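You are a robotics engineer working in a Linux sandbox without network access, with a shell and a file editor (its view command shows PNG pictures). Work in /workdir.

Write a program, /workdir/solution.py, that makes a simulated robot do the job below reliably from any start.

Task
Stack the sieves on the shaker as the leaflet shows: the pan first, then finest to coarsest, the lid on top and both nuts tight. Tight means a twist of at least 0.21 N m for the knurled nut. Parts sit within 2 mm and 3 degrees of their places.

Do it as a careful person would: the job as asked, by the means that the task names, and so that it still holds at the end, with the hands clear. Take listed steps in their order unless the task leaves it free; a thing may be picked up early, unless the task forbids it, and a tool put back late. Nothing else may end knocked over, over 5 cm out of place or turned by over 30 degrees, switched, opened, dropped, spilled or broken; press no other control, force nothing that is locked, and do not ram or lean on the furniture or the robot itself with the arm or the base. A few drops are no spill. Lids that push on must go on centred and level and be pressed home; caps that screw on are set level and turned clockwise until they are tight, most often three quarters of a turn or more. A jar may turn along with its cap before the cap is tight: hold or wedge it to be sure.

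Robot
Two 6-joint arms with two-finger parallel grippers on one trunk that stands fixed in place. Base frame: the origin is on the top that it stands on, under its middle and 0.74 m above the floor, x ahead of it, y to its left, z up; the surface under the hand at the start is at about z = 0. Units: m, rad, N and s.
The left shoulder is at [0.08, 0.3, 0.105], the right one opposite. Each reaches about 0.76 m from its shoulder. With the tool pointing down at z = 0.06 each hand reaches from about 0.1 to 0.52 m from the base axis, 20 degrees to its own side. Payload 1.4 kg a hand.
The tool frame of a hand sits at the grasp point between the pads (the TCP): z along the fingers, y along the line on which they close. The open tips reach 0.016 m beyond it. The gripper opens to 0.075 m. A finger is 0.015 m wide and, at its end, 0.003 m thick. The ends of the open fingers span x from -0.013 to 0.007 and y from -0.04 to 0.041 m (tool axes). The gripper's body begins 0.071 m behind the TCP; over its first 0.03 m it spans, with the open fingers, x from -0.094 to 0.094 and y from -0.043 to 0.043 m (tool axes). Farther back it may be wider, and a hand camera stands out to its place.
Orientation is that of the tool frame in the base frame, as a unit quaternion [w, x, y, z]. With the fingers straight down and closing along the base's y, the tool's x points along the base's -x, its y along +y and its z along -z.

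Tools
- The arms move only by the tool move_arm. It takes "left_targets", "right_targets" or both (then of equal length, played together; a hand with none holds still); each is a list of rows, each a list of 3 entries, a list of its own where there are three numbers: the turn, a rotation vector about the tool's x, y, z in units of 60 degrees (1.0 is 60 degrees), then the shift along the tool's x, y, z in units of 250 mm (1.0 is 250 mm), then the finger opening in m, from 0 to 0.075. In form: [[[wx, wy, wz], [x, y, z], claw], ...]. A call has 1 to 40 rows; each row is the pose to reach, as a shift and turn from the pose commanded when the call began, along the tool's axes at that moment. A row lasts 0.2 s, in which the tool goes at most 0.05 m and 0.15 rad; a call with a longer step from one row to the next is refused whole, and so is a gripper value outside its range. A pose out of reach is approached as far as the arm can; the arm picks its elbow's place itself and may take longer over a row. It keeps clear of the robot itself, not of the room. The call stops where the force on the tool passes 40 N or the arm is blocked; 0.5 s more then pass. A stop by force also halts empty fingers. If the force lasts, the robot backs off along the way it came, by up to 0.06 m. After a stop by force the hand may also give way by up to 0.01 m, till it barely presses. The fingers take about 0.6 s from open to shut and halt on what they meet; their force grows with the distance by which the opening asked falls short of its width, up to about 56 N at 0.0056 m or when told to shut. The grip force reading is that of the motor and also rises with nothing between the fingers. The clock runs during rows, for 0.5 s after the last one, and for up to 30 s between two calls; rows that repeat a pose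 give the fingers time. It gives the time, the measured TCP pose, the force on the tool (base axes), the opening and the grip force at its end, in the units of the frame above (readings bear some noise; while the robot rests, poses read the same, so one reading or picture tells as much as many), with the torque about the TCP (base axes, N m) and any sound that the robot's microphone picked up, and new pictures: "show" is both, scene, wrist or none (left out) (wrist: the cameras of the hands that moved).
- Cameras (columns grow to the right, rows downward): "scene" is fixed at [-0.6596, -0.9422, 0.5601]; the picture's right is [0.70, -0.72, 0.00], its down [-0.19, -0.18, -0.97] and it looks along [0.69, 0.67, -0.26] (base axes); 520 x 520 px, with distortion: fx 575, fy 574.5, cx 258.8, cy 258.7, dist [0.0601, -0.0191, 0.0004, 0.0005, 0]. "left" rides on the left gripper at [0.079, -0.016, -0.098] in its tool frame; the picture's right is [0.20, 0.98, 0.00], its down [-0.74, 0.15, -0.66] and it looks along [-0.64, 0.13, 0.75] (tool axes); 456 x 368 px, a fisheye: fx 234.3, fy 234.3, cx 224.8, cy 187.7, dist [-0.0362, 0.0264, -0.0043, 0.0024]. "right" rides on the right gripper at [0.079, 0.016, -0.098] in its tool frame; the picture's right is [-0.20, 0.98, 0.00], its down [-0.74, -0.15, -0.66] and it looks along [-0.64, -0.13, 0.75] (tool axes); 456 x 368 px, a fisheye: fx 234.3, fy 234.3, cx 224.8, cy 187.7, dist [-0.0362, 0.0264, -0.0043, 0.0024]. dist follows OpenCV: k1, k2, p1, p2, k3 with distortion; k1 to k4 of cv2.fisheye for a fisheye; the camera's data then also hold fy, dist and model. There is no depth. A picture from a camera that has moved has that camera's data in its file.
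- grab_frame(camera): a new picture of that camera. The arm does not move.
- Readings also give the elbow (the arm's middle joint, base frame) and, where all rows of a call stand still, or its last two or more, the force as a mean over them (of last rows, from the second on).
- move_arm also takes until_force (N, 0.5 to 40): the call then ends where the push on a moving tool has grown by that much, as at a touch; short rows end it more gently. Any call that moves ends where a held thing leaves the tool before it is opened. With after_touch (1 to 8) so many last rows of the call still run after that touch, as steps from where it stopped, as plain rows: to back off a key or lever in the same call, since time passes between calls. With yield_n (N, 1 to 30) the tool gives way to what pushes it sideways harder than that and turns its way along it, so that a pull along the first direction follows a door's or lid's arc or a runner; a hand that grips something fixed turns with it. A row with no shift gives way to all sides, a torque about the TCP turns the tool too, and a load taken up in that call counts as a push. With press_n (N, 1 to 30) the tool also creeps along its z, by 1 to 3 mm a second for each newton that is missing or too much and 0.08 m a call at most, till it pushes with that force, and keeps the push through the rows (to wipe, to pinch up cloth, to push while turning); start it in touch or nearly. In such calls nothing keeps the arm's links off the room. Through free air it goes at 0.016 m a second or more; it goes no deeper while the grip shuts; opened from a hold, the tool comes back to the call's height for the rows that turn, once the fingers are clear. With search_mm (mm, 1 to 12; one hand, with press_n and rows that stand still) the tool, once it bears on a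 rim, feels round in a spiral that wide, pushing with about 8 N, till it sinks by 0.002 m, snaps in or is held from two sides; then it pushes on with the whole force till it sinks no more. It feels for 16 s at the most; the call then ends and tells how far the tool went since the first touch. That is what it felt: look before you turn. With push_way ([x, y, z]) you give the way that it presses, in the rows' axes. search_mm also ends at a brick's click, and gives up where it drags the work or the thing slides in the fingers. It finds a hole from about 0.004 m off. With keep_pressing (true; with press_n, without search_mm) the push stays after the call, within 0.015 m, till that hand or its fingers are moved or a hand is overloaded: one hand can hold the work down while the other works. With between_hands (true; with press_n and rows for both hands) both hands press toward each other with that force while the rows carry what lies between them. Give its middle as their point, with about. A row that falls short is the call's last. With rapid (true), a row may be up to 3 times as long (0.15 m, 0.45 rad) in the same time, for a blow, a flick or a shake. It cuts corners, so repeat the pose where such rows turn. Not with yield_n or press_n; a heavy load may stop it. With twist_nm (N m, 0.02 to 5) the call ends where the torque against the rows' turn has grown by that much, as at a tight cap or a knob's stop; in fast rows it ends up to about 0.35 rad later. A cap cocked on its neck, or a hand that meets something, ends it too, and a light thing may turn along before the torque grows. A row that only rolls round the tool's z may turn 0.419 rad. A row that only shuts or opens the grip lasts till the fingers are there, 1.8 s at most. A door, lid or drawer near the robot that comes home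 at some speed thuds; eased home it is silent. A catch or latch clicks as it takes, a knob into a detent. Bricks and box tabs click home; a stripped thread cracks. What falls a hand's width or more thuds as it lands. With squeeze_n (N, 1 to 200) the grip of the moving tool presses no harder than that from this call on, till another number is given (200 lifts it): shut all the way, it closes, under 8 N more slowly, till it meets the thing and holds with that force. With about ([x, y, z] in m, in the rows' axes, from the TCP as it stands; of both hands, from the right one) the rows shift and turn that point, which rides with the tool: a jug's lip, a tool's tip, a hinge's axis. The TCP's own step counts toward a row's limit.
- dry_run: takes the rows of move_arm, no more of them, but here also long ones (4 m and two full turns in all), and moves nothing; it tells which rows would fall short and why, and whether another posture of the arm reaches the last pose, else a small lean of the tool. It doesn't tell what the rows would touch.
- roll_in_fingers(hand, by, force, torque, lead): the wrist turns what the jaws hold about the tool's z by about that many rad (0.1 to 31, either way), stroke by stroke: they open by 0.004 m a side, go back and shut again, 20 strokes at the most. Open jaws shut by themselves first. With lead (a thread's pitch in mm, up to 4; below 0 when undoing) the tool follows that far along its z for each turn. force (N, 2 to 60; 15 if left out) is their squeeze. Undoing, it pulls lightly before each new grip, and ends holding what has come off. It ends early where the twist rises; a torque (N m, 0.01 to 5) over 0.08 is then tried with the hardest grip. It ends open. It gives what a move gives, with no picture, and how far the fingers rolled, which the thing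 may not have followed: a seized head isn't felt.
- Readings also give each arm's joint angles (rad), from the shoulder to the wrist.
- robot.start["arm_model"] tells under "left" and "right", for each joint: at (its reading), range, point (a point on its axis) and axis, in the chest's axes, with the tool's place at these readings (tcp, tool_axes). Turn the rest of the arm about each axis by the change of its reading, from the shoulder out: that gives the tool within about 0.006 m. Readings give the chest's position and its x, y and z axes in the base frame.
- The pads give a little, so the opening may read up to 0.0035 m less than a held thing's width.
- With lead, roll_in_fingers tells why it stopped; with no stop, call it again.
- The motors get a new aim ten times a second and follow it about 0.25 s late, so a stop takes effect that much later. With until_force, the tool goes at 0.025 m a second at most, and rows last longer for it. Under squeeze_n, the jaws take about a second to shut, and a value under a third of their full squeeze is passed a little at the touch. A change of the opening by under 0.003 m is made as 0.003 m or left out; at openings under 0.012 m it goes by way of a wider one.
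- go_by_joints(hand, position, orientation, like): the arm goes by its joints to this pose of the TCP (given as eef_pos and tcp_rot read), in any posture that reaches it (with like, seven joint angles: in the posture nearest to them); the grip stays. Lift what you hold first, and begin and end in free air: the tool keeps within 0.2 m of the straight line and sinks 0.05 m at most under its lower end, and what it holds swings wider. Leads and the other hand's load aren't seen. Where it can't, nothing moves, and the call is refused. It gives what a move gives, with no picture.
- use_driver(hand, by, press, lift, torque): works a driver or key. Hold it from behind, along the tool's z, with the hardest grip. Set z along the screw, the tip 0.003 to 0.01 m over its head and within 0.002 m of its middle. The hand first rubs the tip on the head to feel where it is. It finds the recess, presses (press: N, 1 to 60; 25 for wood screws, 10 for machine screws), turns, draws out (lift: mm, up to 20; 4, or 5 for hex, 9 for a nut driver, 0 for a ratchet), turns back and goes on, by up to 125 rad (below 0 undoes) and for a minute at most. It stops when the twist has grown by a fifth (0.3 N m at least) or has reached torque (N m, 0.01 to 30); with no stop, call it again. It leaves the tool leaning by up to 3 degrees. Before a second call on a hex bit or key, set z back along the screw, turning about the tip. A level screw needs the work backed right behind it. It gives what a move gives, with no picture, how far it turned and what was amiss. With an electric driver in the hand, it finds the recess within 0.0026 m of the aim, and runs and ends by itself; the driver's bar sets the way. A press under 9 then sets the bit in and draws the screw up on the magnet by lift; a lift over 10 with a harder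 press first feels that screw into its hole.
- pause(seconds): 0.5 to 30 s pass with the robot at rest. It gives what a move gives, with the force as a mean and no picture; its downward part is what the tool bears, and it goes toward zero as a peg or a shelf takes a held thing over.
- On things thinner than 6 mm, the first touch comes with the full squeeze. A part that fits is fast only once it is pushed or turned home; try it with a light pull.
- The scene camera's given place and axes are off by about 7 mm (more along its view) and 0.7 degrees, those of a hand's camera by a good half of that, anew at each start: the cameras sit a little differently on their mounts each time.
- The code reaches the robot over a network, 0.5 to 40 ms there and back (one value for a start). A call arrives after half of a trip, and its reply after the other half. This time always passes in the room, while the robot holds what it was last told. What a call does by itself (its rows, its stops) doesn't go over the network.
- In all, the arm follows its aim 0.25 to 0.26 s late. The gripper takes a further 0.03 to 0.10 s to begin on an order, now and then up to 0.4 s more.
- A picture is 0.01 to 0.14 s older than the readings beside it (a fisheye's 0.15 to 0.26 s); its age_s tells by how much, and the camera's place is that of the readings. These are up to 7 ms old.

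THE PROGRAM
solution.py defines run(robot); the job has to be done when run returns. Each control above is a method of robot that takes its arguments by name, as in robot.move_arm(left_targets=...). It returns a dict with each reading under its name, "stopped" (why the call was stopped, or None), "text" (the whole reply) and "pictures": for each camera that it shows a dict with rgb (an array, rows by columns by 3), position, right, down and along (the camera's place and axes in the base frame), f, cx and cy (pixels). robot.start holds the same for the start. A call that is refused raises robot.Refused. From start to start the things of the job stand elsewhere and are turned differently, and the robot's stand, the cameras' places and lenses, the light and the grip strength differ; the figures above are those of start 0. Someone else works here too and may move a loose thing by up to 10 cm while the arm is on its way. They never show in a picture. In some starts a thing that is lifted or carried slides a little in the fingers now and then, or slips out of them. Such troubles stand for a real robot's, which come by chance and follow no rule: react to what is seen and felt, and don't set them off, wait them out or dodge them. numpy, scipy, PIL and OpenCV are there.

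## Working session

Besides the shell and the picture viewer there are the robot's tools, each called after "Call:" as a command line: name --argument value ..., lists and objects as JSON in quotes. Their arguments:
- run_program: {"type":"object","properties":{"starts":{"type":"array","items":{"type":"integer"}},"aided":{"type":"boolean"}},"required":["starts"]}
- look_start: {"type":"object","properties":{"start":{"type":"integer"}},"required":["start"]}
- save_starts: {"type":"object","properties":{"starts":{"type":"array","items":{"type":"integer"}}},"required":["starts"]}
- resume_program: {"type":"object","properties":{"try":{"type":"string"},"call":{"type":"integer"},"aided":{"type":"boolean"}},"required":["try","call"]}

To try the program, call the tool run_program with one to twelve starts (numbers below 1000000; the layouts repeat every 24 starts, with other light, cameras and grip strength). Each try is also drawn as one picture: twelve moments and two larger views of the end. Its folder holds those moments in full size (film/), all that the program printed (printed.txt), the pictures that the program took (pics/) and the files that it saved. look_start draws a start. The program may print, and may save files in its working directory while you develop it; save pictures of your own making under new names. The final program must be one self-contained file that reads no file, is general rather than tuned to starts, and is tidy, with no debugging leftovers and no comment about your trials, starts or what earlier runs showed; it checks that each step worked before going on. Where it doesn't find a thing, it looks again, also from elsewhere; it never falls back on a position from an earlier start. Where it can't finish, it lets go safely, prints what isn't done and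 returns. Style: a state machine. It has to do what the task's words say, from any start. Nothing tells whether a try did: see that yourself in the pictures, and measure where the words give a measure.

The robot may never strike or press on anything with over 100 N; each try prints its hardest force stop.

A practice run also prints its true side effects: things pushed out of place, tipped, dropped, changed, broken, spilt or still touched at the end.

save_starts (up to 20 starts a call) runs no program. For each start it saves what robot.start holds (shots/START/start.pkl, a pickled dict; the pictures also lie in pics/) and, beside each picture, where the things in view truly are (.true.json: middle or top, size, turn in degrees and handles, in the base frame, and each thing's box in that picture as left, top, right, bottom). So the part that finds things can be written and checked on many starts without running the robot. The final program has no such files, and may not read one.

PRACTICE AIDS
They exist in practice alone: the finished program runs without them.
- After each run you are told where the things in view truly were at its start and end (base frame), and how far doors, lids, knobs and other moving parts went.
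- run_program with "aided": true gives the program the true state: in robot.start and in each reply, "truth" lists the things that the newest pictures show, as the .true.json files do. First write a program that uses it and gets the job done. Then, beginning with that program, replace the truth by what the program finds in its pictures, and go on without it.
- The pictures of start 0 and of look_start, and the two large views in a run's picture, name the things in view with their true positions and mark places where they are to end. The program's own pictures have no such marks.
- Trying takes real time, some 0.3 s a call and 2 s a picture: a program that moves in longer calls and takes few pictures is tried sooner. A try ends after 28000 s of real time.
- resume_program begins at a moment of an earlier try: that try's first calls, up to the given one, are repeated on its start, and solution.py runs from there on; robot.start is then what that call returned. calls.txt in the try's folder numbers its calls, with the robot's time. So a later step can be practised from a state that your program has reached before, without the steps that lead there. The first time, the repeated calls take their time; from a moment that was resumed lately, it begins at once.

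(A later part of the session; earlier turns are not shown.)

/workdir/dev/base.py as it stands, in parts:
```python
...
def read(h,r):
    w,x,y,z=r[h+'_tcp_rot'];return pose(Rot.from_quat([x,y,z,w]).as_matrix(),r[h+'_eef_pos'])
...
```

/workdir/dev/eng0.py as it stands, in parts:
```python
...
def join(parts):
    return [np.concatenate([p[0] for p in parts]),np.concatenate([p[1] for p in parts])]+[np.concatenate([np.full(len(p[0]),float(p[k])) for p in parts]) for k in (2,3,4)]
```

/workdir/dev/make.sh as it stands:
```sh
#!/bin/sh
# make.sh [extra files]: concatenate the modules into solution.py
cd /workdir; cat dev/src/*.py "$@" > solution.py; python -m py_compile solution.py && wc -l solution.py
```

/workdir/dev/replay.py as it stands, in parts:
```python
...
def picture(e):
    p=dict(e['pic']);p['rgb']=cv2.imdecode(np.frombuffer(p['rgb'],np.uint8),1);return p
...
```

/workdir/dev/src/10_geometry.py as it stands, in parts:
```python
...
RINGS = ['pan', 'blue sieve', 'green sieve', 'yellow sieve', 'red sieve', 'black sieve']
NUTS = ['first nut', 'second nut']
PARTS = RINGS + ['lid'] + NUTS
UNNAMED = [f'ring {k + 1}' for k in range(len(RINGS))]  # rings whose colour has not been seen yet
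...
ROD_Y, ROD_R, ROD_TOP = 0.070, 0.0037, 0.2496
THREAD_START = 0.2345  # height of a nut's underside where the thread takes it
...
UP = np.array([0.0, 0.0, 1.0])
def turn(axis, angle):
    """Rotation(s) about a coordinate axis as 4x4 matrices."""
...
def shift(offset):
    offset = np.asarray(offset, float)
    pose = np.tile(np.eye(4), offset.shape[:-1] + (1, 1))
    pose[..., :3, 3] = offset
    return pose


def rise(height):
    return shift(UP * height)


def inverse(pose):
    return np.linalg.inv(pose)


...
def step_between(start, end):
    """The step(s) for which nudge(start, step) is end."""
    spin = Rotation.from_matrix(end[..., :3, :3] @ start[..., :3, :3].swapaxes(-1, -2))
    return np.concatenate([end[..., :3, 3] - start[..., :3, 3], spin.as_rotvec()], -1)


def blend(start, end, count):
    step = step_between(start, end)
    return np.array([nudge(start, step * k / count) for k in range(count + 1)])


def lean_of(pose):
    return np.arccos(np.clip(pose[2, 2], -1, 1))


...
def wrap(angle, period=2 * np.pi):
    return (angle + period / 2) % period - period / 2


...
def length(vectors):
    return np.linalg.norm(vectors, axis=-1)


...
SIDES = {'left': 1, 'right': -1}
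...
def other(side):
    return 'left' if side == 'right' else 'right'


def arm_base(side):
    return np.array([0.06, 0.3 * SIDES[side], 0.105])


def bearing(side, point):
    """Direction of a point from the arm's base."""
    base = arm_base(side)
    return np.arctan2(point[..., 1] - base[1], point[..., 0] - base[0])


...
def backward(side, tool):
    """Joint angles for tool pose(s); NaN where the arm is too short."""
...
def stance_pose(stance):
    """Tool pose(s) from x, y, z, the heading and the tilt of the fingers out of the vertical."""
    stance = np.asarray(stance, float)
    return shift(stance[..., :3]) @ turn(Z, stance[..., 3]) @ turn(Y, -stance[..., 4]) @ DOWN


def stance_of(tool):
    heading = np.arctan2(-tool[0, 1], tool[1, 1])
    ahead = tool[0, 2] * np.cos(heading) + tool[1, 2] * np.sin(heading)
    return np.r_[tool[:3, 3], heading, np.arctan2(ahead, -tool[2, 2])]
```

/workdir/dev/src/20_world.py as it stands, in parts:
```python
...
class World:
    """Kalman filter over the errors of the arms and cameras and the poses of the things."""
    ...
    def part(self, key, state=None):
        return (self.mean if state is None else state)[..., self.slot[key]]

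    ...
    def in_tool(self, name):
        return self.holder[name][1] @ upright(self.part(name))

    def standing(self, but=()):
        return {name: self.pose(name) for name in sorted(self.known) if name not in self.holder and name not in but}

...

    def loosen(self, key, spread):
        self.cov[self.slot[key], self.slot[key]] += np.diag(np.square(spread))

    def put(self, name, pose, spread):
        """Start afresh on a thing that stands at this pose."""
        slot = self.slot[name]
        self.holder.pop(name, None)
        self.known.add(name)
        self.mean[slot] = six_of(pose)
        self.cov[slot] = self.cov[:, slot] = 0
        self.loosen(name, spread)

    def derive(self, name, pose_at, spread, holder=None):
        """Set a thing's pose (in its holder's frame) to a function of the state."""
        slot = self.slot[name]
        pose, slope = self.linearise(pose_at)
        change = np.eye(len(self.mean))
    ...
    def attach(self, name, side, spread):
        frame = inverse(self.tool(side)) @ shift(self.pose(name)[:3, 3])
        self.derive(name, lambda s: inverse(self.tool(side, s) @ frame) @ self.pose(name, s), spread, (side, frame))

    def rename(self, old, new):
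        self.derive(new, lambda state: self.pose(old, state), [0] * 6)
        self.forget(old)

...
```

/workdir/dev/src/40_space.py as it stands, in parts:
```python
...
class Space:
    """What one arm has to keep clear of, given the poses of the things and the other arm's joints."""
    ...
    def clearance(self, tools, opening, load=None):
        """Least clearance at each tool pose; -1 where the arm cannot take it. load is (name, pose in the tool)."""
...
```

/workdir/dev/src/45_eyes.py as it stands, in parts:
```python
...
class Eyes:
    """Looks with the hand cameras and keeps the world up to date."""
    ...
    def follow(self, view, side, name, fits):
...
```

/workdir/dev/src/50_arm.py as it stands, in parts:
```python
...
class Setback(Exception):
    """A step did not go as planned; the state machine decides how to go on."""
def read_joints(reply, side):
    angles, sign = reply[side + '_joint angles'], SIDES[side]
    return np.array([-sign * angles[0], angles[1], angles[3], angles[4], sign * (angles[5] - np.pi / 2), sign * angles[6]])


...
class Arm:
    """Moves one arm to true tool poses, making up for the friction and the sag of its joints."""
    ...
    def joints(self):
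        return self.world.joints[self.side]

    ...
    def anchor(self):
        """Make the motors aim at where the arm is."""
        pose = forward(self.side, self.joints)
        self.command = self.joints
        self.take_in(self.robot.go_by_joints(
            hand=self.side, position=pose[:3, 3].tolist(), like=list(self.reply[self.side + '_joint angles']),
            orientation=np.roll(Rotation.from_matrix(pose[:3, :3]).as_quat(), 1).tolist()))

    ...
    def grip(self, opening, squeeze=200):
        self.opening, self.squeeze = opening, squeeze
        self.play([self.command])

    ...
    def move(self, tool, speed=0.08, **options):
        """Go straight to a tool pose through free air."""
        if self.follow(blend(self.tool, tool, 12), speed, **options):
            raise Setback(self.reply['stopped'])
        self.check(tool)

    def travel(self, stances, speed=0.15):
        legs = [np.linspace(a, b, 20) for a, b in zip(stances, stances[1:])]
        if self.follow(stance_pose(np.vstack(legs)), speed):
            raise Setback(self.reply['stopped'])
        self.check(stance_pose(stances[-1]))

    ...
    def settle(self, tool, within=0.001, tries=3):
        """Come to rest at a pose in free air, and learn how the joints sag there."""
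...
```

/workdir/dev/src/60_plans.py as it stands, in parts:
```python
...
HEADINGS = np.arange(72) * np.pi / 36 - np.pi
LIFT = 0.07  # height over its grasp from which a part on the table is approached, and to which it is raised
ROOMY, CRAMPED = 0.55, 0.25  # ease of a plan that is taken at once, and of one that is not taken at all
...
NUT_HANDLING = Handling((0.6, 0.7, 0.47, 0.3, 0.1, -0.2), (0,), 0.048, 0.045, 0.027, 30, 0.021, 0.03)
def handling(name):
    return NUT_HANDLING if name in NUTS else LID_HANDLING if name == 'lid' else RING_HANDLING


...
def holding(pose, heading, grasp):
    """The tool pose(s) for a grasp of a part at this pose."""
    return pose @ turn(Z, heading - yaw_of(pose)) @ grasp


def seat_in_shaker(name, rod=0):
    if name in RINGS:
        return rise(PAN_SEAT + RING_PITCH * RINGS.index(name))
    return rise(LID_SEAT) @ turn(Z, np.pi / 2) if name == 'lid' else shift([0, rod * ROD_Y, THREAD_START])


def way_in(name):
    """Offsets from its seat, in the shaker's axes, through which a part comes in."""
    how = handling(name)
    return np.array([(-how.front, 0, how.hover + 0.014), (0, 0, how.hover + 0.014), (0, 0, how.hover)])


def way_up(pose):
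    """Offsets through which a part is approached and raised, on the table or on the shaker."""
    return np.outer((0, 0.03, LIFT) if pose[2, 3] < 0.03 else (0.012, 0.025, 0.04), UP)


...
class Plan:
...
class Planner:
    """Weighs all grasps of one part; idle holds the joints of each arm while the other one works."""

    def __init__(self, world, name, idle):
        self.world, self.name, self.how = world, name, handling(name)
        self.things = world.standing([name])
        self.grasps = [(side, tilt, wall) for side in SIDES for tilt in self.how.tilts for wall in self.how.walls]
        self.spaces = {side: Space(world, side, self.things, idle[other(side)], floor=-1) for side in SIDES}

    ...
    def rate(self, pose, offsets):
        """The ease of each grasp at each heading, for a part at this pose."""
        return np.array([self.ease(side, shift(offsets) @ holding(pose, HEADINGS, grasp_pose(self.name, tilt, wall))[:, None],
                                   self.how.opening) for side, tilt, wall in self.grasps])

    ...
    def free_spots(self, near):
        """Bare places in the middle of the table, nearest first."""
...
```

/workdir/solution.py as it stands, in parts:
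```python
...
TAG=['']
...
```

```bash
cd /workdir && python - <<'EOF'
p='dev/src/20_world.py';s=open(p).read()
s=s.replace('''    def loosen(self, key, spread):
        self.cov[self.slot[key], self.slot[key]] += np.diag(np.square(spread))
''','''    def loosen(self, key, spread):
        """Allow for a change by this much; that of a held thing is given in the tool's axes."""
        axes = np.kron(np.eye(2), self.holder[key][1][:3, :3]) if key in self.holder else np.eye(len(spread))
        self.cov[self.slot[key], self.slot[key]] += axes.T @ np.diag(np.square(spread)) @ axes
''')
s=s.replace('''        self.loosen(name, spread)
        self.known.add(name)
        self.holder.pop(name, None)
        if holder:
            self.holder[name] = holder
''','''        self.known.add(name)
        self.holder.pop(name, None)
        if holder:
            self.holder[name] = holder
        self.loosen(name, spread)
''')
s=s.replace('''    def rename(self, old, new):''','''    def detach(self, name, spread):
        self.derive(name, lambda state: self.pose(name, state), spread)

    def rename(self, old, new):''')
open(p,'w').write(s)
p='dev/src/60_plans.py';s=open(p).read()
s=s.replace('''    def __init__(self, world, name, idle):
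        self.world, self.name, self.how = world, name, handling(name)
        self.things = world.standing([name])
''','''    def __init__(self, world, name, idle, ignore=()):
        self.world, self.name, self.how = world, name, handling(name)
        self.things = world.standing([name, *ignore])
''')
s=s.rstrip('\n')+'''

    def aside(self, held):
        """A plan to put down the part that is held by another plan; None if there is no room."""
        for spot in self.free_spots(self.world.pose(self.name)[:2, 3]):
            there = shift([*spot, 0])
            ease = self.ease(held.side, shift(way_up(there)) @ holding(there, HEADINGS, held.grasp)[:, None], self.how.opening)
            if ease.max() > ROOMY:
                best = (ease - 0.1 * np.abs(HEADINGS - bearing(held.side, spot))).argmax()
                return Plan(self.name, held.side, held.grasp, held.heading, HEADINGS[best], ease[best], spot=spot)
        return None

    def strokes(self):
        """The longest clockwise stroke with which a hand can turn a nut on its rod; None if there is none."""
        rating = self.rate(self.world.pose(self.name), np.outer((-0.006, 0.03), UP))
        odd_tilt = np.array([abs(tilt - self.how.tilts[0]) for _, tilt, _ in self.grasps])
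        for steps in range(18, 5, -2):
            ease = np.min([np.roll(rating, k, 1) for k in range(steps + 1)], 0)
            smooth = np.mean([np.roll(ease.clip(0), k, 1) for k in range(-3, 4)], 0)
            merit = np.where(ease > 0.5, ease + smooth - 0.4 * odd_tilt[:, None], -1)
            grasp, first = np.unravel_index(merit.argmax(), merit.shape)
            if merit[grasp, first] > 0:
                side, tilt, _ = self.grasps[grasp]
                pose = stance_pose([0, 0, 0.011, 0, tilt]) @ shift([0.001, 0, -0.008])
                return Plan(self.name, side, pose, HEADINGS[first], HEADINGS[first] - steps * np.pi / 36, ease[grasp, first])
        return None


'''
open(p,'w').write(s)
EOF
cat > dev/src/70_job.py <<'EOF'
# ------------------------------------------------------------------ the job

EVERYTHING = PARTS + ['shaker']
SIGHTS = [(0.3, -1.0), (0.36, -0.3), (0.34, 0.45), (0.2, 0.8)]  # distance from an arm's base, and bearing outward
MORE_SIGHTS = [(0.2, -1.2), (0.2, -0.5), (0.45, -0.8), (0.48, -0.3), (0.45, 0.2), (0.3, -1.45), (0.33, 0.95), (0.2, 0.2)]
SLID = np.array([0.0025, 0.001, 0.0025, 0.02, 0.06, 0.02])  # how a part may have shifted in the fingers
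LET_GO = np.array([0.0015, 0.0015, 0.0015, 0.025, 0.025, 0.015])  # how it may have shifted as they opened
SEATED = np.array([0.0006, 0.0006, 0.0004, 0.003, 0.003, 0.005])
MOST_SETBACKS, MOST_TRIES = 30, 10


def sight(side, distance, outward):
    return arm_base(side)[:2] + distance * np.array([np.cos(outward), SIDES[side] * np.sin(outward)])


def vantage(side, point):
    """The stance from which an arm has a good view of a point on the table."""
    heading = bearing(side, point)
    out = np.clip(length(point - arm_base(side)[:2]) - 0.08, 0.17, 0.42)
    height, tilt = (np.interp(out, (0.17, 0.22, 0.42), values) for values in ((0.15, 0.17, 0.19), (0.06, 0.35, 0.5)))
    return np.r_[arm_base(side)[:2] + out * np.array([np.cos(heading), np.sin(heading)]), height, heading, tilt]


class Job:
    """The state machine: each state does one step, checks it and returns the next state."""

    def __init__(self, robot):
        self.robot = robot
        self.world = World({side: read_joints(robot.start, side) for side in SIDES})
        self.eyes = Eyes(robot, self.world)
        self.arms = {side: Arm(robot, self.world, side) for side in SIDES}
        self.arm = self.arms['left']  # the one at work
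        self.parked = set()
        self.plan = None
        self.seated = {}  # part: the rod that it is on, or 0
        self.tight = set()
        self.tries = dict.fromkeys(PARTS, 0)  # how often a part was gone for
        self.misses = 0  # how often the held part did not go into its seat
        self.setbacks = 0

    def run(self):
        state = self.wake
        while state:
            try:
                state = state()
            except (Setback, self.robot.Refused) as trouble:
                print(f'Setback in {state.__name__}: {trouble}')
                self.setbacks += 1
                state = self.recover if self.setbacks < MOST_SETBACKS else self.give_up

    # -------------------------------------------------------------- looking and getting about

    def look(self, wanted=()):
        return self.eyes.look(self.arm.side, self.arm.gap, wanted)

    def watch(self, name, spread):
        """Measure a part that may have shifted; returns whether it was seen."""
        for scale in (1, 3):
            self.world.loosen(name, scale * spread)
            if name in self.look():
                return True
        return False

    def space(self, side):
        return Space(self.world, side, self.world.standing())

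    def planner(self, name, ignore=()):
        idle = {side: self.world.joints[side] if side in self.parked else backward(side, stance_pose(self.berth(side)))
                for side in SIDES}
        return Planner(self.world, name, idle, ignore)

    def is_clear(self, side, stance):
        return self.space(side).clearance(stance_pose([stance]), self.arms[side].opening)[0] > 0.02

    def go(self, stance):
        arm = self.arm
        load = [(name, self.world.in_tool(name)) for name in self.world.holder]
        route = self.space(arm.side).route(stance_of(arm.tool), stance, max(arm.gap, arm.opening), *load)
        if route is None:
            raise Setback('there is no clear way')
        self.parked.discard(arm.side)
        arm.travel(route)

    def berth(self, side):
        """Where an arm waits, out of the other one's way."""
        space = Space(self.world, side, self.world.standing())
        space.other = []
        stances = np.array([vantage(side, sight(side, 0.2, outward)) for outward in (0.8, 0.6, 0.4, 0.2, 0)])
        return stances[space.clearance(stance_pose(stances), 0.075).clip(max=0.025).argmax()]

    def park(self, side):
        if side not in self.parked:
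            self.arm = self.arms[side]
            self.go(self.berth(side))
            self.parked.add(side)
            self.look(EVERYTHING)

    def use(self, side):
        self.park(other(side))
        self.arm = self.arms[side]
        return self.arm

    def look_round(self, sights, wanted):
        """Look at one (side, point) after the other until all wanted things are found."""
        for side, point in sights:
            if not self.eyes.lost & set(wanted):
                break
            if self.is_clear(side, vantage(side, point)):
                self.use(side).opening = 0.075 if self.arms[side].opening > 0.07 else 0.02
                self.go(vantage(side, point))
                self.look(EVERYTHING)

    # -------------------------------------------------------------- measuring the held part against its place

    def target(self):
        """The pose at which the plan is to leave its part."""
        plan = self.plan
        if plan.spot is not None:
            return shift([*plan.spot, 0])
        seat = self.world.pose('shaker') @ seat_in_shaker(plan.name, plan.rod)
        if plan.name in RINGS[1:]:
            seat[:2, 3] = (seat[:2, 3] + self.world.pose(RINGS[RINGS.index(plan.name) - 1])[:2, 3]) / 2
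        return seat

    def tool_at(self, offset):
        """The tool pose that brings the held part to an offset (in the shaker's axes) from its target."""
        plan = self.plan
        target = shift(self.world.pose('shaker')[:3, :3] @ offset) @ self.target()
        grasp = inverse(self.world.in_tool(plan.name))
        spin = wrap(plan.place_heading - stance_of(target @ grasp)[3])
        if plan.name == 'lid' and plan.spot is None:
            spin = np.pi * round(spin / np.pi)
        return target @ turn(Z, spin) @ grasp

    def misfit(self):
        """How far the part is beside its target and above it, and how much it leans."""
        off = inverse(self.target()) @ self.world.pose(self.plan.name)
        aside = length(off[:2, 3])
        if self.plan.name == 'lid' and self.plan.spot is None:
            aside = length(carry(off, [(ROD_Y, 0, 0), (-ROD_Y, 0, 0)])[:, :2].__abs__() - (ROD_Y, 0)).max()
        return aside, off[2, 3], lean_of(off)

    def is_home(self, slack):
        aside, above, lean = self.misfit()
        if self.plan.name in NUTS:
            return aside < 0.003 * slack and above < 0.004 and lean < 0.2
        return aside < 0.002 * slack and abs(above) < 0.002 * slack and lean < 0.035 * slack

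    def is_gripping(self):
        return self.arm.opening == 0 and abs(self.arm.gap - handling(self.plan.name).width) < 0.002 + 0.1 * self.arm.gap

    def check_load(self):
        """Measure how the part lies in the fingers; returns whether that still suits the plan."""
        name = self.plan.name
        if not self.is_gripping() or not self.watch(name, SLID):
            raise Setback(f'the {name} is not in the fingers as it should be')
        grasp = inverse(self.world.in_tool(name))
        slid = step_between(holding(np.eye(4), stance_of(grasp)[3], self.plan.grasp), grasp)
        return length(slid[3:]) < 0.25 and abs(slid[2]) < (0.007 if name in NUTS else 0.013)

    # -------------------------------------------------------------- states: finding the things

    def wake(self):
        for side, arm in self.arms.items():
            self.eyes.look(side, arm.gap, EVERYTHING, self.robot.start['pictures'][side])
            arm.anchor()
        return self.draw_back

    def draw_back(self):
        """Bring both hands in towards the robot, with the fingers narrow where they start close to the rods."""
        for side, self.arm in self.arms.items():
            if self.space(side).clearance(self.arm.tool[None], self.arm.gap)[0] < 0.03:
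                self.arm.grip(0.02)
            self.go(vantage(side, sight(side, 0.2, 0)))
            self.arm.grip(0.075)
            self.look(EVERYTHING)
        return self.survey

    def survey(self):
        self.look_round([(side, sight(side, *place)) for places in (SIGHTS, MORE_SIGHTS) for side in SIDES for place in places],
                        EVERYTHING)
        return self.choose

    def find(self):
        """Look for the missing things, first where they were last seen."""
        wanted = ['shaker'] if 'shaker' in self.eyes.lost else self.next_parts()
        places = [self.world.pose(name)[:2, 3] for name in wanted + UNNAMED if name in self.world.known]
        sights = [(side, place + step) for place in places for side in SIDES for step in ((0, 0), (-0.08, 0.05), (0.08, -0.05))
                  if length(place - arm_base(side)[:2]) < 0.55]
        sights += [(side, sight(side, *place)) for side in SIDES for place in SIGHTS + MORE_SIGHTS]
        self.look_round(sights, wanted)
        if set(wanted) <= self.eyes.lost:
            print(f'The {wanted[0]} is nowhere to be seen.')
            return self.give_up
        return self.choose

    def next_parts(self):
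        waiting = [name for name in PARTS if name not in self.seated]
        return waiting if set(waiting) <= set(NUTS) else waiting[:1]

    def choose(self):
        """Decide on the next part and on how to take it."""
        if not self.next_parts():
            return self.next_nut
        seen = [name for name in self.next_parts() if name not in self.eyes.lost]
        if not seen or 'shaker' in self.eyes.lost:
            return self.find
        rods = [rod for rod in (1, -1) if rod not in self.seated.values()] if seen[0] in NUTS else [0]
        plans = [self.planner(name).best(rods) for name in seen if self.tries[name] < MOST_TRIES]
        self.plan = max(filter(None, plans), key=lambda plan: plan.ease - 0.3 * (plan.spot is not None), default=None)
        if self.plan is None:
            print(f'The {seen[0]} cannot be brought to its place.')
            return self.give_up
        self.tries[self.plan.name] += 1
        return self.approach

    # -------------------------------------------------------------- states: moving one part

    def approach(self):
        """Go over the part and make sure that it is still there."""
        plan, how = self.plan, handling(self.plan.name)
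        arm = self.use(plan.side)
        arm.opening = how.opening
        planned = self.world.pose(plan.name)
        self.go(stance_of(shift(way_up(planned)[-1]) @ holding(planned, plan.heading, plan.grasp)))
        if plan.name not in self.look(EVERYTHING):
            self.eyes.lost.add(plan.name)
            return self.choose
        moved = step_between(planned, self.world.pose(plan.name))
        if length(moved[:3]) > 0.012 or plan.name == 'lid' and abs(wrap(moved[5], np.pi)) > 0.12:
            return self.choose
        return self.take

    def take(self):
        plan, arm, how = self.plan, self.arm, handling(self.plan.name)
        above = rise(0.025) @ holding(self.world.pose(plan.name), plan.heading, plan.grasp)
        arm.move(above)
        arm.settle(above, tries=1)
        if plan.name not in self.look():
            raise Setback(f'the {plan.name} is not where it was')
        arm.ease(blend(arm.tool, holding(self.world.pose(plan.name), plan.heading, plan.grasp), 5), 4)
        arm.grip(0, how.squeeze)
        if not self.is_gripping():
            raise Setback(f'the fingers missed the {plan.name}')
        self.world.attach(plan.name, arm.side, [0.001, 0.002, 0.001, 0.01, 0.01, 0.02])
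        self.eyes.fixed.discard(plan.name)
        self.misses = 0
        return self.lift

    def lift(self):
        """Raise the part straight up, clear of the table or of the seat that it missed."""
        name = self.plan.name
        pose, shaker = self.world.pose(name), self.world.pose('shaker')
        height = LIFT
        if length(pose[:2, 3] - shaker[:2, 3]) < 0.09:
            height = seat_in_shaker(name)[2, 3] + way_in(name)[1, 2]
        if height > pose[2, 3] + 0.004:
            self.arm.move(rise(height - pose[2, 3]) @ self.arm.tool)
        return self.carry if self.check_load() else self.put_aside

    def put_aside(self):
        """The part lies badly in the fingers, so put it down to take it anew."""
        if self.plan.spot is None:
            self.plan = self.planner(self.plan.name).aside(self.plan) or self.plan
        return self.carry

    def carry(self):
        if self.plan.spot is not None:
            self.go(stance_of(self.tool_at(LIFT * UP)))
            self.check_load()
            return self.set_down
        front, over, _ = way_in(self.plan.name)
        if self.misfit()[0] > 0.015:
            self.go(stance_of(self.tool_at(front)))
            if not self.check_load() and self.planner(self.plan.name).aside(self.plan):
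                return self.put_aside
            self.arm.move(self.tool_at(front), 0.05)
        self.arm.move(self.tool_at(over), 0.05)
        return self.line_up

    def set_down(self):
        self.arm.move(self.tool_at(0.015 * UP))
        self.check_load()
        self.arm.ease(blend(self.arm.tool, self.tool_at(-0.004 * UP), 5), 4)
        return self.let_go

    def line_up(self):
        """Hold the part just over its seat and correct until the camera finds it centred."""
        hover = handling(self.plan.name).hover * UP
        self.check_load()
        self.arm.move(self.tool_at(hover))
        for round_ in range(6):
            self.arm.settle(self.tool_at(hover), tries=2)
            self.check_load()
            aside, _, lean = self.misfit()
            if aside < 0.0009 + 0.0003 * round_ and lean < (0.1 if self.plan.name in NUTS else 0.025):
                return self.lower
        raise Setback(f'the {self.plan.name} could not be lined up')

    def lower(self):
        """Let the part down into its seat, in stages so that a catch is noticed early."""
        arm, name = self.arm, self.plan.name
        for height in {'lid': (0.028, -0.005)}.get(name, (-0.002,) if name in NUTS else (-0.007,)):
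            goal = self.tool_at(height * UP)
            arm.ease(blend(arm.tool, goal, int(length(goal[:3, 3] - arm.tool[:3, 3]) / 0.003) + 2), 4)
            if arm.tool[2, 3] - goal[2, 3] > 0.006 - min(height, 0):
                break
        self.check_load()
        if self.is_home(slack=1.5):
            return self.let_go
        self.misses += 1
        if self.misses > 4:
            raise Setback(f'the {name} does not go into its seat')
        return self.lift

    def let_go(self):
        """Take the load off the arm, open, rise clear and look at what was left."""
        arm, plan = self.arm, self.plan
        arm.ease(arm.tool, 3, 1.0)
        self.world.detach(plan.name, [0] * 6)
        self.eyes.fixed.add(plan.name)
        arm.grip(handling(plan.name).release)
        here = arm.tool
        arm.ease(blend(here, rise(0.012) @ here, 3), 2)
        arm.move(rise(0.04 if plan.spot is None else LIFT) @ here)
        seen = self.watch(plan.name, LET_GO)
        if seen and plan.spot is None and self.is_home(slack=1):
            self.seat(plan.name, plan.rod)
        else:
            self.eyes.fixed.discard(plan.name)
            if not seen:
                self.eyes.lost.add(plan.name)
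        return self.choose

    def seat(self, name, rod):
        print(f'The {name} is in its place.')
        self.seated[name] = rod
        self.world.derive(name, lambda state: self.world.pose('shaker', state) @ seat_in_shaker(name, rod), SEATED)

    # -------------------------------------------------------------- states: the nuts

    def next_nut(self):
        waiting = [name for name in NUTS if name not in self.tight]
        if not waiting:
            return self.finish
        self.plan = self.planner(waiting[0], RINGS + ['lid']).strokes()
        if self.plan is None:
            print(f'No hand can turn the {waiting[0]}.')
            return self.give_up
        return self.reach_nut

    def reach_nut(self):
        plan, arm = self.plan, self.use(self.plan.side)
        arm.opening = NUT_HANDLING.release
        self.go(stance_of(rise(0.03) @ holding(self.world.pose(plan.name), plan.heading, plan.grasp)))
        self.look()
        tool = holding(self.world.pose(plan.name), plan.heading, plan.grasp)
        arm.settle(rise(0.02) @ tool, tries=1)
        arm.ease(blend(arm.tool, tool, 5), 4)
        return self.turn_nut

    def turn_nut(self):
        return self.finish

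    # -------------------------------------------------------------- states: setbacks and the end

    def recover(self):
        """Find out what the hand holds after a setback, and get it clear."""
        arm = self.arm
        arm.anchor()
        for name in list(self.world.holder):
            if self.is_gripping() and self.watch(name, SLID):
                return self.lift
            self.world.detach(name, [0.01] * 6)
            self.eyes.lost.add(name)
        if arm.opening == 0:
            arm.grip(handling(self.plan.name).opening)
        higher = rise(0.04) @ arm.tool
        here, there = self.space(arm.side).clearance(np.array([arm.tool, higher]), arm.opening)
        if here < 0.025 and there > here:
            arm.move(higher)
        self.look(EVERYTHING)
        return self.choose

    def give_up(self):
        return None

    def finish(self):
        for side in SIDES:
            self.park(side)
        return None


def run(robot):
    Job(robot).run()
EOF
cat > dev/logger.py <<'EOF'


# ---- development only
import pickle,copy,time
np.set_printoptions(precision=4,suppress=True,linewidth=200)
TNAME={'sieve pan':'pan','clamp lid':'lid'};TRUTH=[None];TAG=[''];NOW=[0];JOB=[None];COUNT=[0]
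def dump(f,e):
    with open(f,'ab') as h: pickle.dump(e,h)
def note(*a):
    with open('notes.txt','a') as f: print(f'{NOW[0]:6.1f}',*a,file=f)
_look=Eyes.look
def look(self,side,gap,wanted=(),picture=None):
    truth=self.robot.start.get('truth')
    if picture is None:
        r=self.robot.grab_frame(camera=side);picture=r['pictures'][side];truth=r.get('truth');NOW[0]=r.get('t') or NOW[0]
    W=copy.deepcopy(self.world.__dict__)
    e=dict(side=side,gap=gap,wanted=list(wanted),truth=truth,t=NOW[0],world=W,eyes={k:copy.deepcopy(v) for k,v in self.__dict__.items() if k not in('robot','world')},tag=TAG[0],
           pic={k:(cv2.imencode('.png',v)[1].tobytes() if k=='rgb' else v) for k,v in picture.items()})
    before=set(self.lost);fits=_look(self,side,gap,wanted,picture);job=JOB[0]
    e['fits']={n:dict(f.__dict__) for n,f in fits.items()};e['after']={n:self.world.pose(n) for n in self.world.known};e['lost']=set(self.lost);e['tool']=self.world.tool(side)
    dump('log.pkl',e);TRUTH[0]=truth;s=''
    if job and job.plan and job.plan.name in self.world.known:
        n=job.plan.name;P=self.world.pose(n);t=true_thing(n,P[:3,3])
        if TAG[0] in('line_up','lower','let_go'): a,b,c=job.misfit();o=job.world.pose(n)[:2,3]-job.target()[:2,3];s+=f' | off {1000*o[0]:.1f},{1000*o[1]:.1f} aside {1000*a:.1f} up {1000*b:.1f} lean {np.degrees(c):.1f}'
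        if t: s+=f" | true {np.array(t['centre'])} yaw {t['yaw']} tilt {t.get('tilt')}"
    note(f'look{COUNT[0]}',side[0],' '.join(f'{n[:3]}:{f.score:.2f}/{f.surprise:.0f}' for n,f in fits.items()),('LOST '+str(self.lost-before-set(UNNAMED))) if self.lost-before-set(UNNAMED) else '',s);COUNT[0]+=1
    return fits
Eyes.look=look
def true_thing(name,near):
    c=[t for t in TRUTH[0] or [] if TNAME.get(t['name'],t['name'])==('knurled nut' if name in NUTS else name)]
    return min(c,key=lambda t:length(np.array(t['centre'])-near)) if c else None
_take=Arm.take_in
def take_in(self,reply):
    _take(self,reply);NOW[0]=reply.get('t') or NOW[0];TRUTH[0]=reply.get('truth') or TRUTH[0]
    dump('replies.pkl',dict({k:v for k,v in reply.items() if k!='pictures'},side=self.side,tag=TAG[0],command=self.command,tool=self.tool))
    if reply.get('stopped'): note('STOPPED',reply['stopped'])
Arm.take_in=take_in
def traced(name):
    f=getattr(Job,name)
    def g(self):
        JOB[0]=self;TAG[0]=name;p=self.plan
        note('>',name,*((p.name,p.side,f'tilt {stance_of(p.grasp)[4]:.2f} h {p.heading:.2f}->{p.place_heading:.2f} ease {p.ease:.2f}',p.rod,p.spot) if name in('approach','reach_nut') else ()))
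        try: return f(self)
        except Exception as e: note('EXC',repr(e));raise
    g.__name__=name;setattr(Job,name,g)
for _n in 'wake draw_back survey find choose approach take lift put_aside carry set_down line_up lower let_go next_nut reach_nut turn_nut leave_nut inspect recover give_up finish'.split():
    if hasattr(Job,_n): traced(_n)
EOF
cat > dev/x21.py <<'EOF'
def turn_nut(self):
    plan,arm=self.plan,self.arm;TAG[0]='turn';over=0
    axis=self.world.pose(plan.name);total=0;sq=10
    for k in range(40):
        axis[2,3]=max(THREAD_START-total/(2*np.pi)*.00125,.227)
        tools=holding(axis,np.linspace(plan.heading,plan.place_heading,15),plan.grasp)
        arm.grip(0,sq);h0=stance_of(arm.tool)[3];g=arm.gap;e0=step_between(tools[0],arm.tool)[:3]*1000
        st=arm.follow(tools);h1=stance_of(arm.tool)[3];total+=h0-h1;r=arm.reply;t=true_thing(plan.name,axis[:3,3]);e1=step_between(tools[-1],arm.tool)[:3]*1000
        note(k,sq,f'gap {g} {arm.gap} gf',r[arm.side+'_grasp_force'],f'turned {np.degrees(h0-h1):.1f} lag {np.degrees(h1-plan.place_heading):.1f}',e0.round(1),e1.round(1),r[arm.side+'_ft_torque'],r[arm.side+'_wrist_force'],st,t and (t['centre'][2],t['yaw']),r.get('sound'))
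        arm.grip(.045)
        if t and t['centre'][2]<.2352:
            over+=1;sq=[10,10,10,10,10,15,20,25,30,40][min(over,9)]
            if over>8: break
        arm.follow(tools[::-1])
        if k%6==0: self.world.loosen(plan.name,[0,0,.002,0,0,0]);self.look()
    arm.move(rise(.04)@arm.tool);self.world.loosen(plan.name,[0,0,.002,0,0,0]);self.look();self.tight.add(plan.name)
    return self.next_nut
Job.turn_nut=turn_nut
EOF
./dev/make.sh dev/logger.py dev/x21.py
```

```text
1826 solution.py
```

Call:
run_program --starts '[0,1,15,16]' --aided true

```text
start 0: the program ran to its end; ended at 1630 s after 715 calls; force stops 0; side effects: nest nut0 is still touched; picture: runs/019_start0/film.png
truly, at the start (base frame, m): sieve pan middle [0.405, -0.407, 0.017], turned 177.0 degrees; blue sieve middle [0.236, 0.183, 0.017], turned -61.0 degrees; green sieve middle [0.299, -0.246, 0.017], turned -84.0 degrees; yellow sieve middle [0.392, 0.381, 0.017], turned -91.0 degrees; red sieve middle [0.248, 0.393, 0.017], turned -2.0 degrees; black sieve middle [0.432, 0.231, 0.017], turned -131.0 degrees; clamp lid middle [0.486, -0.186, 0.019], turned 100.0 degrees; knurled nut middle [0.3, -0.147, 0.008], turned -75.0 degrees; knurled nut middle [0.25, 0.032, 0.008], turned -48.0 degrees; leaflet middle [0.67, 0.312, 0.133], turned -90.0 degrees
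truly, at the end (base frame, m): sieve pan middle [0.369, 0.01, 0.064], turned -147.0 degrees; blue sieve middle [0.369, 0.01, 0.09], turned -105.0 degrees; green sieve middle [0.369, 0.011, 0.116], turned -80.0 degrees; yellow sieve middle [0.37, 0.01, 0.142], turned -179.0 degrees; red sieve middle [0.37, 0.011, 0.168], turned -136.0 degrees; black sieve middle [0.369, 0.01, 0.194], turned -130.0 degrees; clamp lid middle [0.369, 0.01, 0.224], turned 90.0 degrees; knurled nut middle [0.365, 0.081, 0.257], turned -50.0 degrees; knurled nut middle [0.368, -0.06, 0.242], turned -13.0 degrees; leaflet middle [0.67, 0.312, 0.133], turned -90.0 degrees
Setback in take: the fingers missed the pan
The pan is in its place.
The blue sieve is in its place.
The green sieve is in its place.
The yellow sieve is in its place.
The red sieve is in its place.
The black sieve is in its place.
Setback in carry: there is no clear way
Setback in carry: there is no clear way
Setback in carry: there is no clear way
Setback in carry: there is no clear way
The lid is in its place.
The first nut is in its place.
Setback in lower: the second nut does not go into its seat
Setback in lower: the second nut does not go into its seat
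Setback in lower: the second nut does not go into its seat
Setback in lower: the second nut does not go into its seat
Setback in lower: the second nut does not go into its seat
Setback in lower: the second nut does not go into its seat
Setback in lower: the second nut does not go into its seat
Setback in lower: the second nut does not go into its seat
Setback in lower: the second nut does not go into its seat
Setback in lower: the second nut does not go into its seat
Setback in lower: the second nut does not go into its seat
Setback in lower: the second nut does not go into its seat
Setback in lower: the second nut does not go into its seat
Setback in lower: the second nut does not go into its seat
Setback in lower: the second nut does not go into its seat
Setback in lower: the second nut does not go into its seat
Setback in lower: the second nut does not go into its seat
Setback in lower: the second nut does not go into its seat
Setback in lower: the second nut does not go into its seat
Setback in lower: the second nut does not go into its seat
Setback in lower: the second nut does not go into its seat
Setback in lower: the second nut does not go into its seat
Setback in lower: the second nut does not go into its seat
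Setback in lower: the second nut does not go into its seat
Setback in lower: the second nut does not go into its seat

start 1: the program ran to its end; ended at 352 s after 186 calls; force stops 0; side effects: none; picture: runs/019_start1/film.png
truly, at the start (base frame, m): sieve pan middle [0.277, -0.16, 0.017], turned 97.0 degrees; blue sieve middle [0.207, 0.26, 0.017], turned -32.0 degrees; green sieve middle [0.122, 0.091, 0.017], turned 18.0 degrees; yellow sieve middle [0.392, 0.524, 0.017], turned 145.0 degrees; red sieve middle [0.177, 0.436, 0.017], turned -62.0 degrees; black sieve middle [0.378, 0.327, 0.017], turned -45.0 degrees; clamp lid middle [0.5, -0.142, 0.019], turned -25.0 degrees; knurled nut middle [0.194, -0.037, 0.008], turned -60.0 degrees; knurled nut middle [0.333, -0.051, 0.008], turned -33.0 degrees; leaflet middle [0.67, 0.419, 0.133], turned -91.0 degrees
truly, at the end (base frame, m): sieve pan middle [0.276, 0.107, 0.043], turned 116.0 degrees; blue sieve middle [0.207, 0.26, 0.017], turned -32.0 degrees; green sieve middle [0.122, 0.091, 0.017], turned 18.0 degrees; yellow sieve middle [0.392, 0.524, 0.017], turned 145.0 degrees; red sieve middle [0.177, 0.436, 0.017], turned -62.0 degrees; black sieve middle [0.378, 0.327, 0.017], turned -45.0 degrees; clamp lid middle [0.5, -0.142, 0.019], turned -25.0 degrees; knurled nut middle [0.194, -0.037, 0.008], turned -60.0 degrees; knurled nut middle [0.333, -0.051, 0.008], turned -33.0 degrees
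Setback in lift: the pan is not in the fingers as it should be
Setback in lift: the pan is not in the fingers as it should be
Setback in lift: the pan is not in the fingers as it should be
Setback in lift: the pan is not in the fingers as it should be
Setback in lift: the pan is not in the fingers as it should be
Setback in carry: the pan is not in the fingers as it should be
The pan is nowhere to be seen.

start 15: the program ran to its end; ended at 941 s after 429 calls; force stops 0; side effects: none; picture: runs/019_start15/film.png
truly, at the start (base frame, m): sieve pan middle [0.237, -0.051, 0.017], turned 95.0 degrees; blue sieve middle [0.131, 0.462, 0.017], turned 83.0 degrees; green sieve middle [0.294, 0.113, 0.017], turned 5.0 degrees; yellow sieve middle [0.411, 0.534, 0.017], turned 11.0 degrees; red sieve middle [0.176, 0.621, 0.017], turned -120.0 degrees; black sieve middle [0.529, 0.354, 0.017], turned 180.0 degrees; clamp lid middle [0.459, 0.08, 0.019], turned -101.0 degrees; knurled nut middle [0.21, 0.203, 0.008], turned -179.0 degrees
truly, at the end (base frame, m): sieve pan middle [0.369, 0.31, 0.064], turned 168.0 degrees; blue sieve middle [0.369, 0.31, 0.09], turned 118.0 degrees; green sieve middle [0.37, 0.31, 0.116], turned 40.0 degrees; yellow sieve middle [0.37, 0.31, 0.142], turned 20.0 degrees; red sieve middle [0.37, 0.31, 0.168], turned -118.0 degrees; black sieve middle [0.369, 0.31, 0.194], turned 88.0 degrees; clamp lid middle [0.369, 0.31, 0.224], turned -90.0 degrees; knurled nut middle [0.133, 0.346, 0.008], turned 167.0 degrees; knurled nut middle [0.368, 0.38, 0.242], turned -172.0 degrees
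Setback in lower: the pan does not go into its seat
Setback in lower: the pan does not go into its seat
The pan is in its place.
The blue sieve is in its place.
The green sieve is in its place.
Setback in lift: stopped in row 6 (left hand): the held thing left the tool; the commanded pose is now the measured one
The yellow sieve is in its place.
The red sieve is in its place.
The black sieve is in its place.
Setback in line_up: the lid could not be lined up
The lid is in its place.
The first nut is in its place.
Setback in lift: the second nut is not in the fingers as it should be
Setback in lift: the second nut is not in the fingers as it should be
Setback in take: the fingers missed the second nut
Setback in take: it found no way there; nothing moved
Setback in recover: it found no way there; nothing moved
Setback in recover: it found no way there; nothing moved
Setback in recover: it found no way there; nothing moved
Setback in recover: it found no way there; nothing moved
Setback in recover: it found no way there; nothing moved
Setback in recover: it found no way there; nothing moved
Setback in recover: it found no way there; nothing moved
Setback in recover: it found no way there; nothing moved
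Setback in recover: it found no way there; nothing moved
Setback in recover: it found no way there; nothing moved
Setback in recover: it found no way there; nothing moved
Setback in recover: it found no way there; nothing moved
Setback in recover: it found no way there; nothing moved
Setback in recover: it found no way there; nothing moved
Setback in recover: it found no way there; nothing moved
Setback in recover: it found no way there; nothing moved
Setback in recover: it found no way there; nothing moved
Setback in recover: it found no way there; nothing moved
Setback in recover: it found no way there; nothing moved
Setback in recover: it found no way there; nothing moved
Setback in recover: it found no way there; nothing moved
Setback in recover: it found no way there; nothing moved

start 16: the program ran to its end; ended at 912 s after 459 calls; force stops 0; side effects: nest pan is still touched; picture: runs/019_start16/film.png
truly, at the start (base frame, m): sieve pan middle [0.23, -0.358, 0.017], turned -20.0 degrees; blue sieve middle [0.204, 0.103, 0.017], turned 134.0 degrees; green sieve middle [0.163, -0.161, 0.017], turned -102.0 degrees; yellow sieve middle [0.449, 0.26, 0.017], turned -19.0 degrees; red sieve middle [0.268, 0.285, 0.017], turned -14.0 degrees; black sieve middle [0.481, 0.081, 0.017], turned -14.0 degrees; clamp lid middle [0.495, -0.376, 0.019], turned 139.0 degrees; knurled nut middle [0.493, -0.1, 0.008], turned -122.0 degrees; knurled nut middle [0.339, -0.237, 0.008], turned -119.0 degrees; leaflet middle [0.667, 0.24, 0.133], turned -90.0 degrees
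truly, at the end (base frame, m): sieve pan middle [0.362, -0.09, 0.074], turned 118.0 degrees; blue sieve middle [0.204, 0.103, 0.017], turned 134.0 degrees; green sieve middle [0.163, -0.161, 0.017], turned -102.0 degrees; yellow sieve middle [0.449, 0.26, 0.017], turned -19.0 degrees; red sieve middle [0.268, 0.285, 0.017], turned -14.0 degrees; black sieve middle [0.481, 0.081, 0.017], turned -14.0 degrees; clamp lid middle [0.495, -0.376, 0.019], turned 139.0 degrees; knurled nut middle [0.493, -0.1, 0.008], turned -122.0 degrees
Setback in lower: the pan does not go into its seat
Setback in lower: the pan does not go into its seat
Setback in lower: the pan does not go into its seat
Setback in lower: the pan does not go into its seat
Setback in lower: the pan does not go into its seat
Setback in lower: the pan does not go into its seat
Setback in lower: the pan does not go into its seat
Setback in lower: the pan does not go into its seat
Setback in lower: the pan does not go into its seat
Setback in lower: the pan does not go into its seat
Setback in lower: the pan does not go into its seat
Setback in lower: the pan does not go into its seat
Setback in lower: the pan does not go into its seat
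Setback in lower: the pan does not go into its seat
Setback in lower: the pan does not go into its seat
Setback in lower: the pan does not go into its seat
Setback in lower: the pan does not go into its seat
Setback in lower: the pan does not go into its seat
Setback in lower: the pan does not go into its seat
Setback in lower: the pan does not go into its seat
Setback in lower: the pan does not go into its seat
Setback in lower: the pan does not go into its seat
Setback in lower: the pan does not go into its seat
Setback in lower: the pan does not go into its seat
Setback in lower: the pan does not go into its seat
Setback in lower: the pan does not go into its seat
Setback in lower: the pan does not go into its seat
Setback in lower: the pan does not go into its seat
Setback in lower: the pan does not go into its seat
Setback in lower: the pan does not go into its seat
```

```bash
cd /workdir; ls runs/019_start16; head -62 runs/019_start16/notes.txt | cut -c1-230
```

```text
calls.txt
film
film.png
log.pkl
notes.txt
pics
printed.txt
replies.pkl
solution.py
   0.0 > wake
   0.0 look0 l bla:0.91/1 yel:0.87/1  
   8.6 look1 r sha:0.88/1 lid:0.68/1 fir:0.82/0 sec:0.91/0  
  12.4 > draw_back
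  15.6 look2 l yel:0.76/1 bla:0.87/0 red:0.83/0 blu:0.90/1  
  20.5 look3 r lid:0.72/1 sha:0.83/2 bla:0.79/1 pan:0.86/7 gre:0.87/0  
  20.5 > survey
  20.5 > choose
  20.5 > approach pan right tilt 0.62 h -1.31->1.13 ease 1.00 0 None
  24.6 look4 l red:0.86/1 yel:0.82/1   | true [ 0.23  -0.358  0.017] yaw -20.0 tilt 0
  28.7 look5 r pan:0.74/3 lid:0.86/1   | true [ 0.23  -0.358  0.017] yaw -20.0 tilt 0
  28.7 > take
  35.5 look6 r pan:0.74/1 lid:0.83/1   | true [ 0.23  -0.358  0.017] yaw -20.0 tilt 0
  41.3 > lift
  43.6 look7 r pan:0.68/0 lid:0.86/0   | true [ 0.229 -0.357  0.086] yaw -22.0 tilt 1
  43.6 > carry
  49.7 look8 r pan:0.68/1 blu:0.79/1 red:0.81/2 sha:0.87/3   | true [ 0.291 -0.1    0.084] yaw 117.0 tilt 3
  55.2 > line_up
  55.2 look9 r pan:0.69/0 blu:0.82/2 red:0.82/1 sha:0.86/1 yel:0.83/1   | off -4.3,-1.5 aside 4.5 up 22.7 lean 1.3 | true [ 0.362 -0.092  0.088] yaw 119.0 tilt 1
  66.2 look10 r pan:0.72/0 blu:0.82/1 red:0.83/0 sha:0.84/1 yel:0.83/0   | off 1.5,-2.8 aside 3.2 up 13.3 lean 0.3 | true [ 0.366 -0.093  0.079] yaw 118.0 tilt 1
  75.5 look11 r pan:0.69/0 blu:0.81/0 red:0.84/0 sha:0.85/1 yel:0.82/0   | off 0.6,-0.5 aside 0.8 up 15.8 lean 0.1 | true [ 0.364 -0.092  0.081] yaw 118.0 tilt 1
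  75.5 > lower
  81.9 look12 r pan:0.72/0 blu:0.82/0 red:0.83/0 sha:0.80/0 yel:0.85/0   | off 5.6,1.5 aside 5.8 up -1.0 lean 1.3 | true [ 0.367 -0.09   0.065] yaw 118.0 tilt 1
  81.9 > lift
  84.0 look13 r pan:0.72/0 blu:0.82/1 red:0.84/0 sha:0.83/1 yel:0.83/0   | true [ 0.367 -0.091  0.09 ] yaw 118.0 tilt 1
  84.0 > carry
  85.8 > line_up
  85.8 look14 r pan:0.74/0 blu:0.82/1 red:0.83/0 sha:0.83/1 yel:0.85/0   | off 0.3,0.3 aside 0.4 up 26.0 lean 0.4 | true [ 0.361 -0.091  0.093] yaw 118.0 tilt 2
  96.8 look15 r pan:0.73/0 blu:0.83/0 red:0.81/0 sha:0.84/1 yel:0.84/0   | off -0.2,-0.8 aside 0.8 up 15.9 lean 0.2 | true [ 0.36  -0.093  0.083] yaw 118.0 tilt 2
  96.8 > lower
 103.3 look16 r pan:0.72/0 blu:0.82/0 red:0.85/0 sha:0.81/0 yel:0.83/0   | off 4.7,2.7 aside 5.4 up 6.6 lean 1.9 | true [ 0.364 -0.09   0.073] yaw 118.0 tilt 2
 103.3 > lift
 105.5 look17 r pan:0.72/0 blu:0.82/0 red:0.82/0 sha:0.81/1 yel:0.82/0 fir:0.53/1   | true [ 0.364 -0.09   0.093] yaw 118.0 tilt 1
 105.5 > carry
 107.8 > line_up
 107.8 look18 r pan:0.73/0 blu:0.82/0 red:0.83/0 sha:0.84/0 yel:0.83/0   | off 0.4,-0.7 aside 0.8 up 27.6 lean 0.2 | true [ 0.36  -0.093  0.095] yaw 118.0 tilt 1
 114.2 look19 r pan:0.71/0 blu:0.83/0 red:0.83/0 sha:0.84/1 yel:0.85/0   | off -0.2,0.8 aside 0.8 up 15.7 lean 0.2 | true [ 0.359 -0.092  0.083] yaw 119.0 tilt 1
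 114.2 > lower
 120.6 look20 r pan:0.71/0 blu:0.82/1 red:0.83/0 sha:0.80/1 yel:0.83/0   | off 4.6,2.1 aside 5.0 up 6.9 lean 2.1 | true [ 0.363 -0.09   0.074] yaw 118.0 tilt 2
 120.6 > lift
 122.7 look21 r pan:0.71/0 blu:0.82/1 red:0.83/0 sha:0.83/1 yel:0.84/0   | true [ 0.362 -0.091  0.093] yaw 118.0 tilt 2
 122.7 > carry
 124.7 > line_up
 124.7 look22 r pan:0.73/0 blu:0.83/1 red:0.83/0 sha:0.84/1 yel:0.84/0   | off -1.3,-0.7 aside 1.4 up 30.5 lean 0.4 | true [ 0.358 -0.093  0.097] yaw 118.0 tilt 1
 131.2 look23 r pan:0.71/0 blu:0.83/0 red:0.84/0 sha:0.84/1 yel:0.84/0   | off -0.0,0.1 aside 0.2 up 14.6 lean 0.2 | true [ 0.359 -0.092  0.081] yaw 118.0 tilt 1
 131.2 > lower
 137.7 look24 r pan:0.69/0 blu:0.82/0 red:0.83/0 sha:0.82/0 yel:0.83/0   | off 6.1,2.3 aside 6.5 up 6.4 lean 1.8 | true [ 0.365 -0.09   0.073] yaw 118.0 tilt 2
 137.7 > lift
 140.0 look25 r pan:0.70/0 blu:0.82/0 red:0.84/0 sha:0.82/0 yel:0.82/0   | true [ 0.364 -0.091  0.093] yaw 118.0 tilt 2
 140.0 > carry
 142.0 > line_up
 142.0 look26 r pan:0.67/0 blu:0.81/0 red:0.83/0 sha:0.84/1 yel:0.83/0   | off 0.4,-1.0 aside 1.1 up 28.5 lean 0.1 | true [ 0.36  -0.093  0.095] yaw 118.0 tilt 1
 153.0 look27 r pan:0.67/0 blu:0.82/1 red:0.83/0 sha:0.83/1 yel:0.85/0   | off 0.9,0.6 aside 1.1 up 16.1 lean 0.2 | true [ 0.36  -0.092  0.083] yaw 118.0 tilt 1
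 157.9 look28 r pan:0.68/0 blu:0.83/1 red:0.82/0 sha:0.84/1 yel:0.85/0   | off 0.1,0.1 aside 0.2 up 13.4 lean 0.3 | true [ 0.359 -0.092  0.081] yaw 118.0 tilt 2
 157.9 > lower
 164.1 look29 r pan:0.68/0 blu:0.82/1 red:0.84/0 sha:0.80/2 yel:0.83/0   | off 5.5,2.4 aside 6.0 up 6.6 lean 2.0 | true [ 0.363 -0.09   0.073] yaw 118.0 tilt 2
 164.1 EXC Setback('the pan does not go into its seat')
 164.1 > recover
 165.2 look30 r pan:0.68/0 blu:0.82/1 red:0.84/0 sha:0.80/1 yel:0.83/0   | true [ 0.364 -0.09   0.073] yaw 118.0 tilt 2
 165.2 > lift
 167.3 look31 r pan:0.69/0 blu:0.82/0 red:0.83/0 sha:0.83/1 yel:0.84/0   | true [ 0.362 -0.092  0.092] yaw 118.0 tilt 2
 167.3 > carry
```

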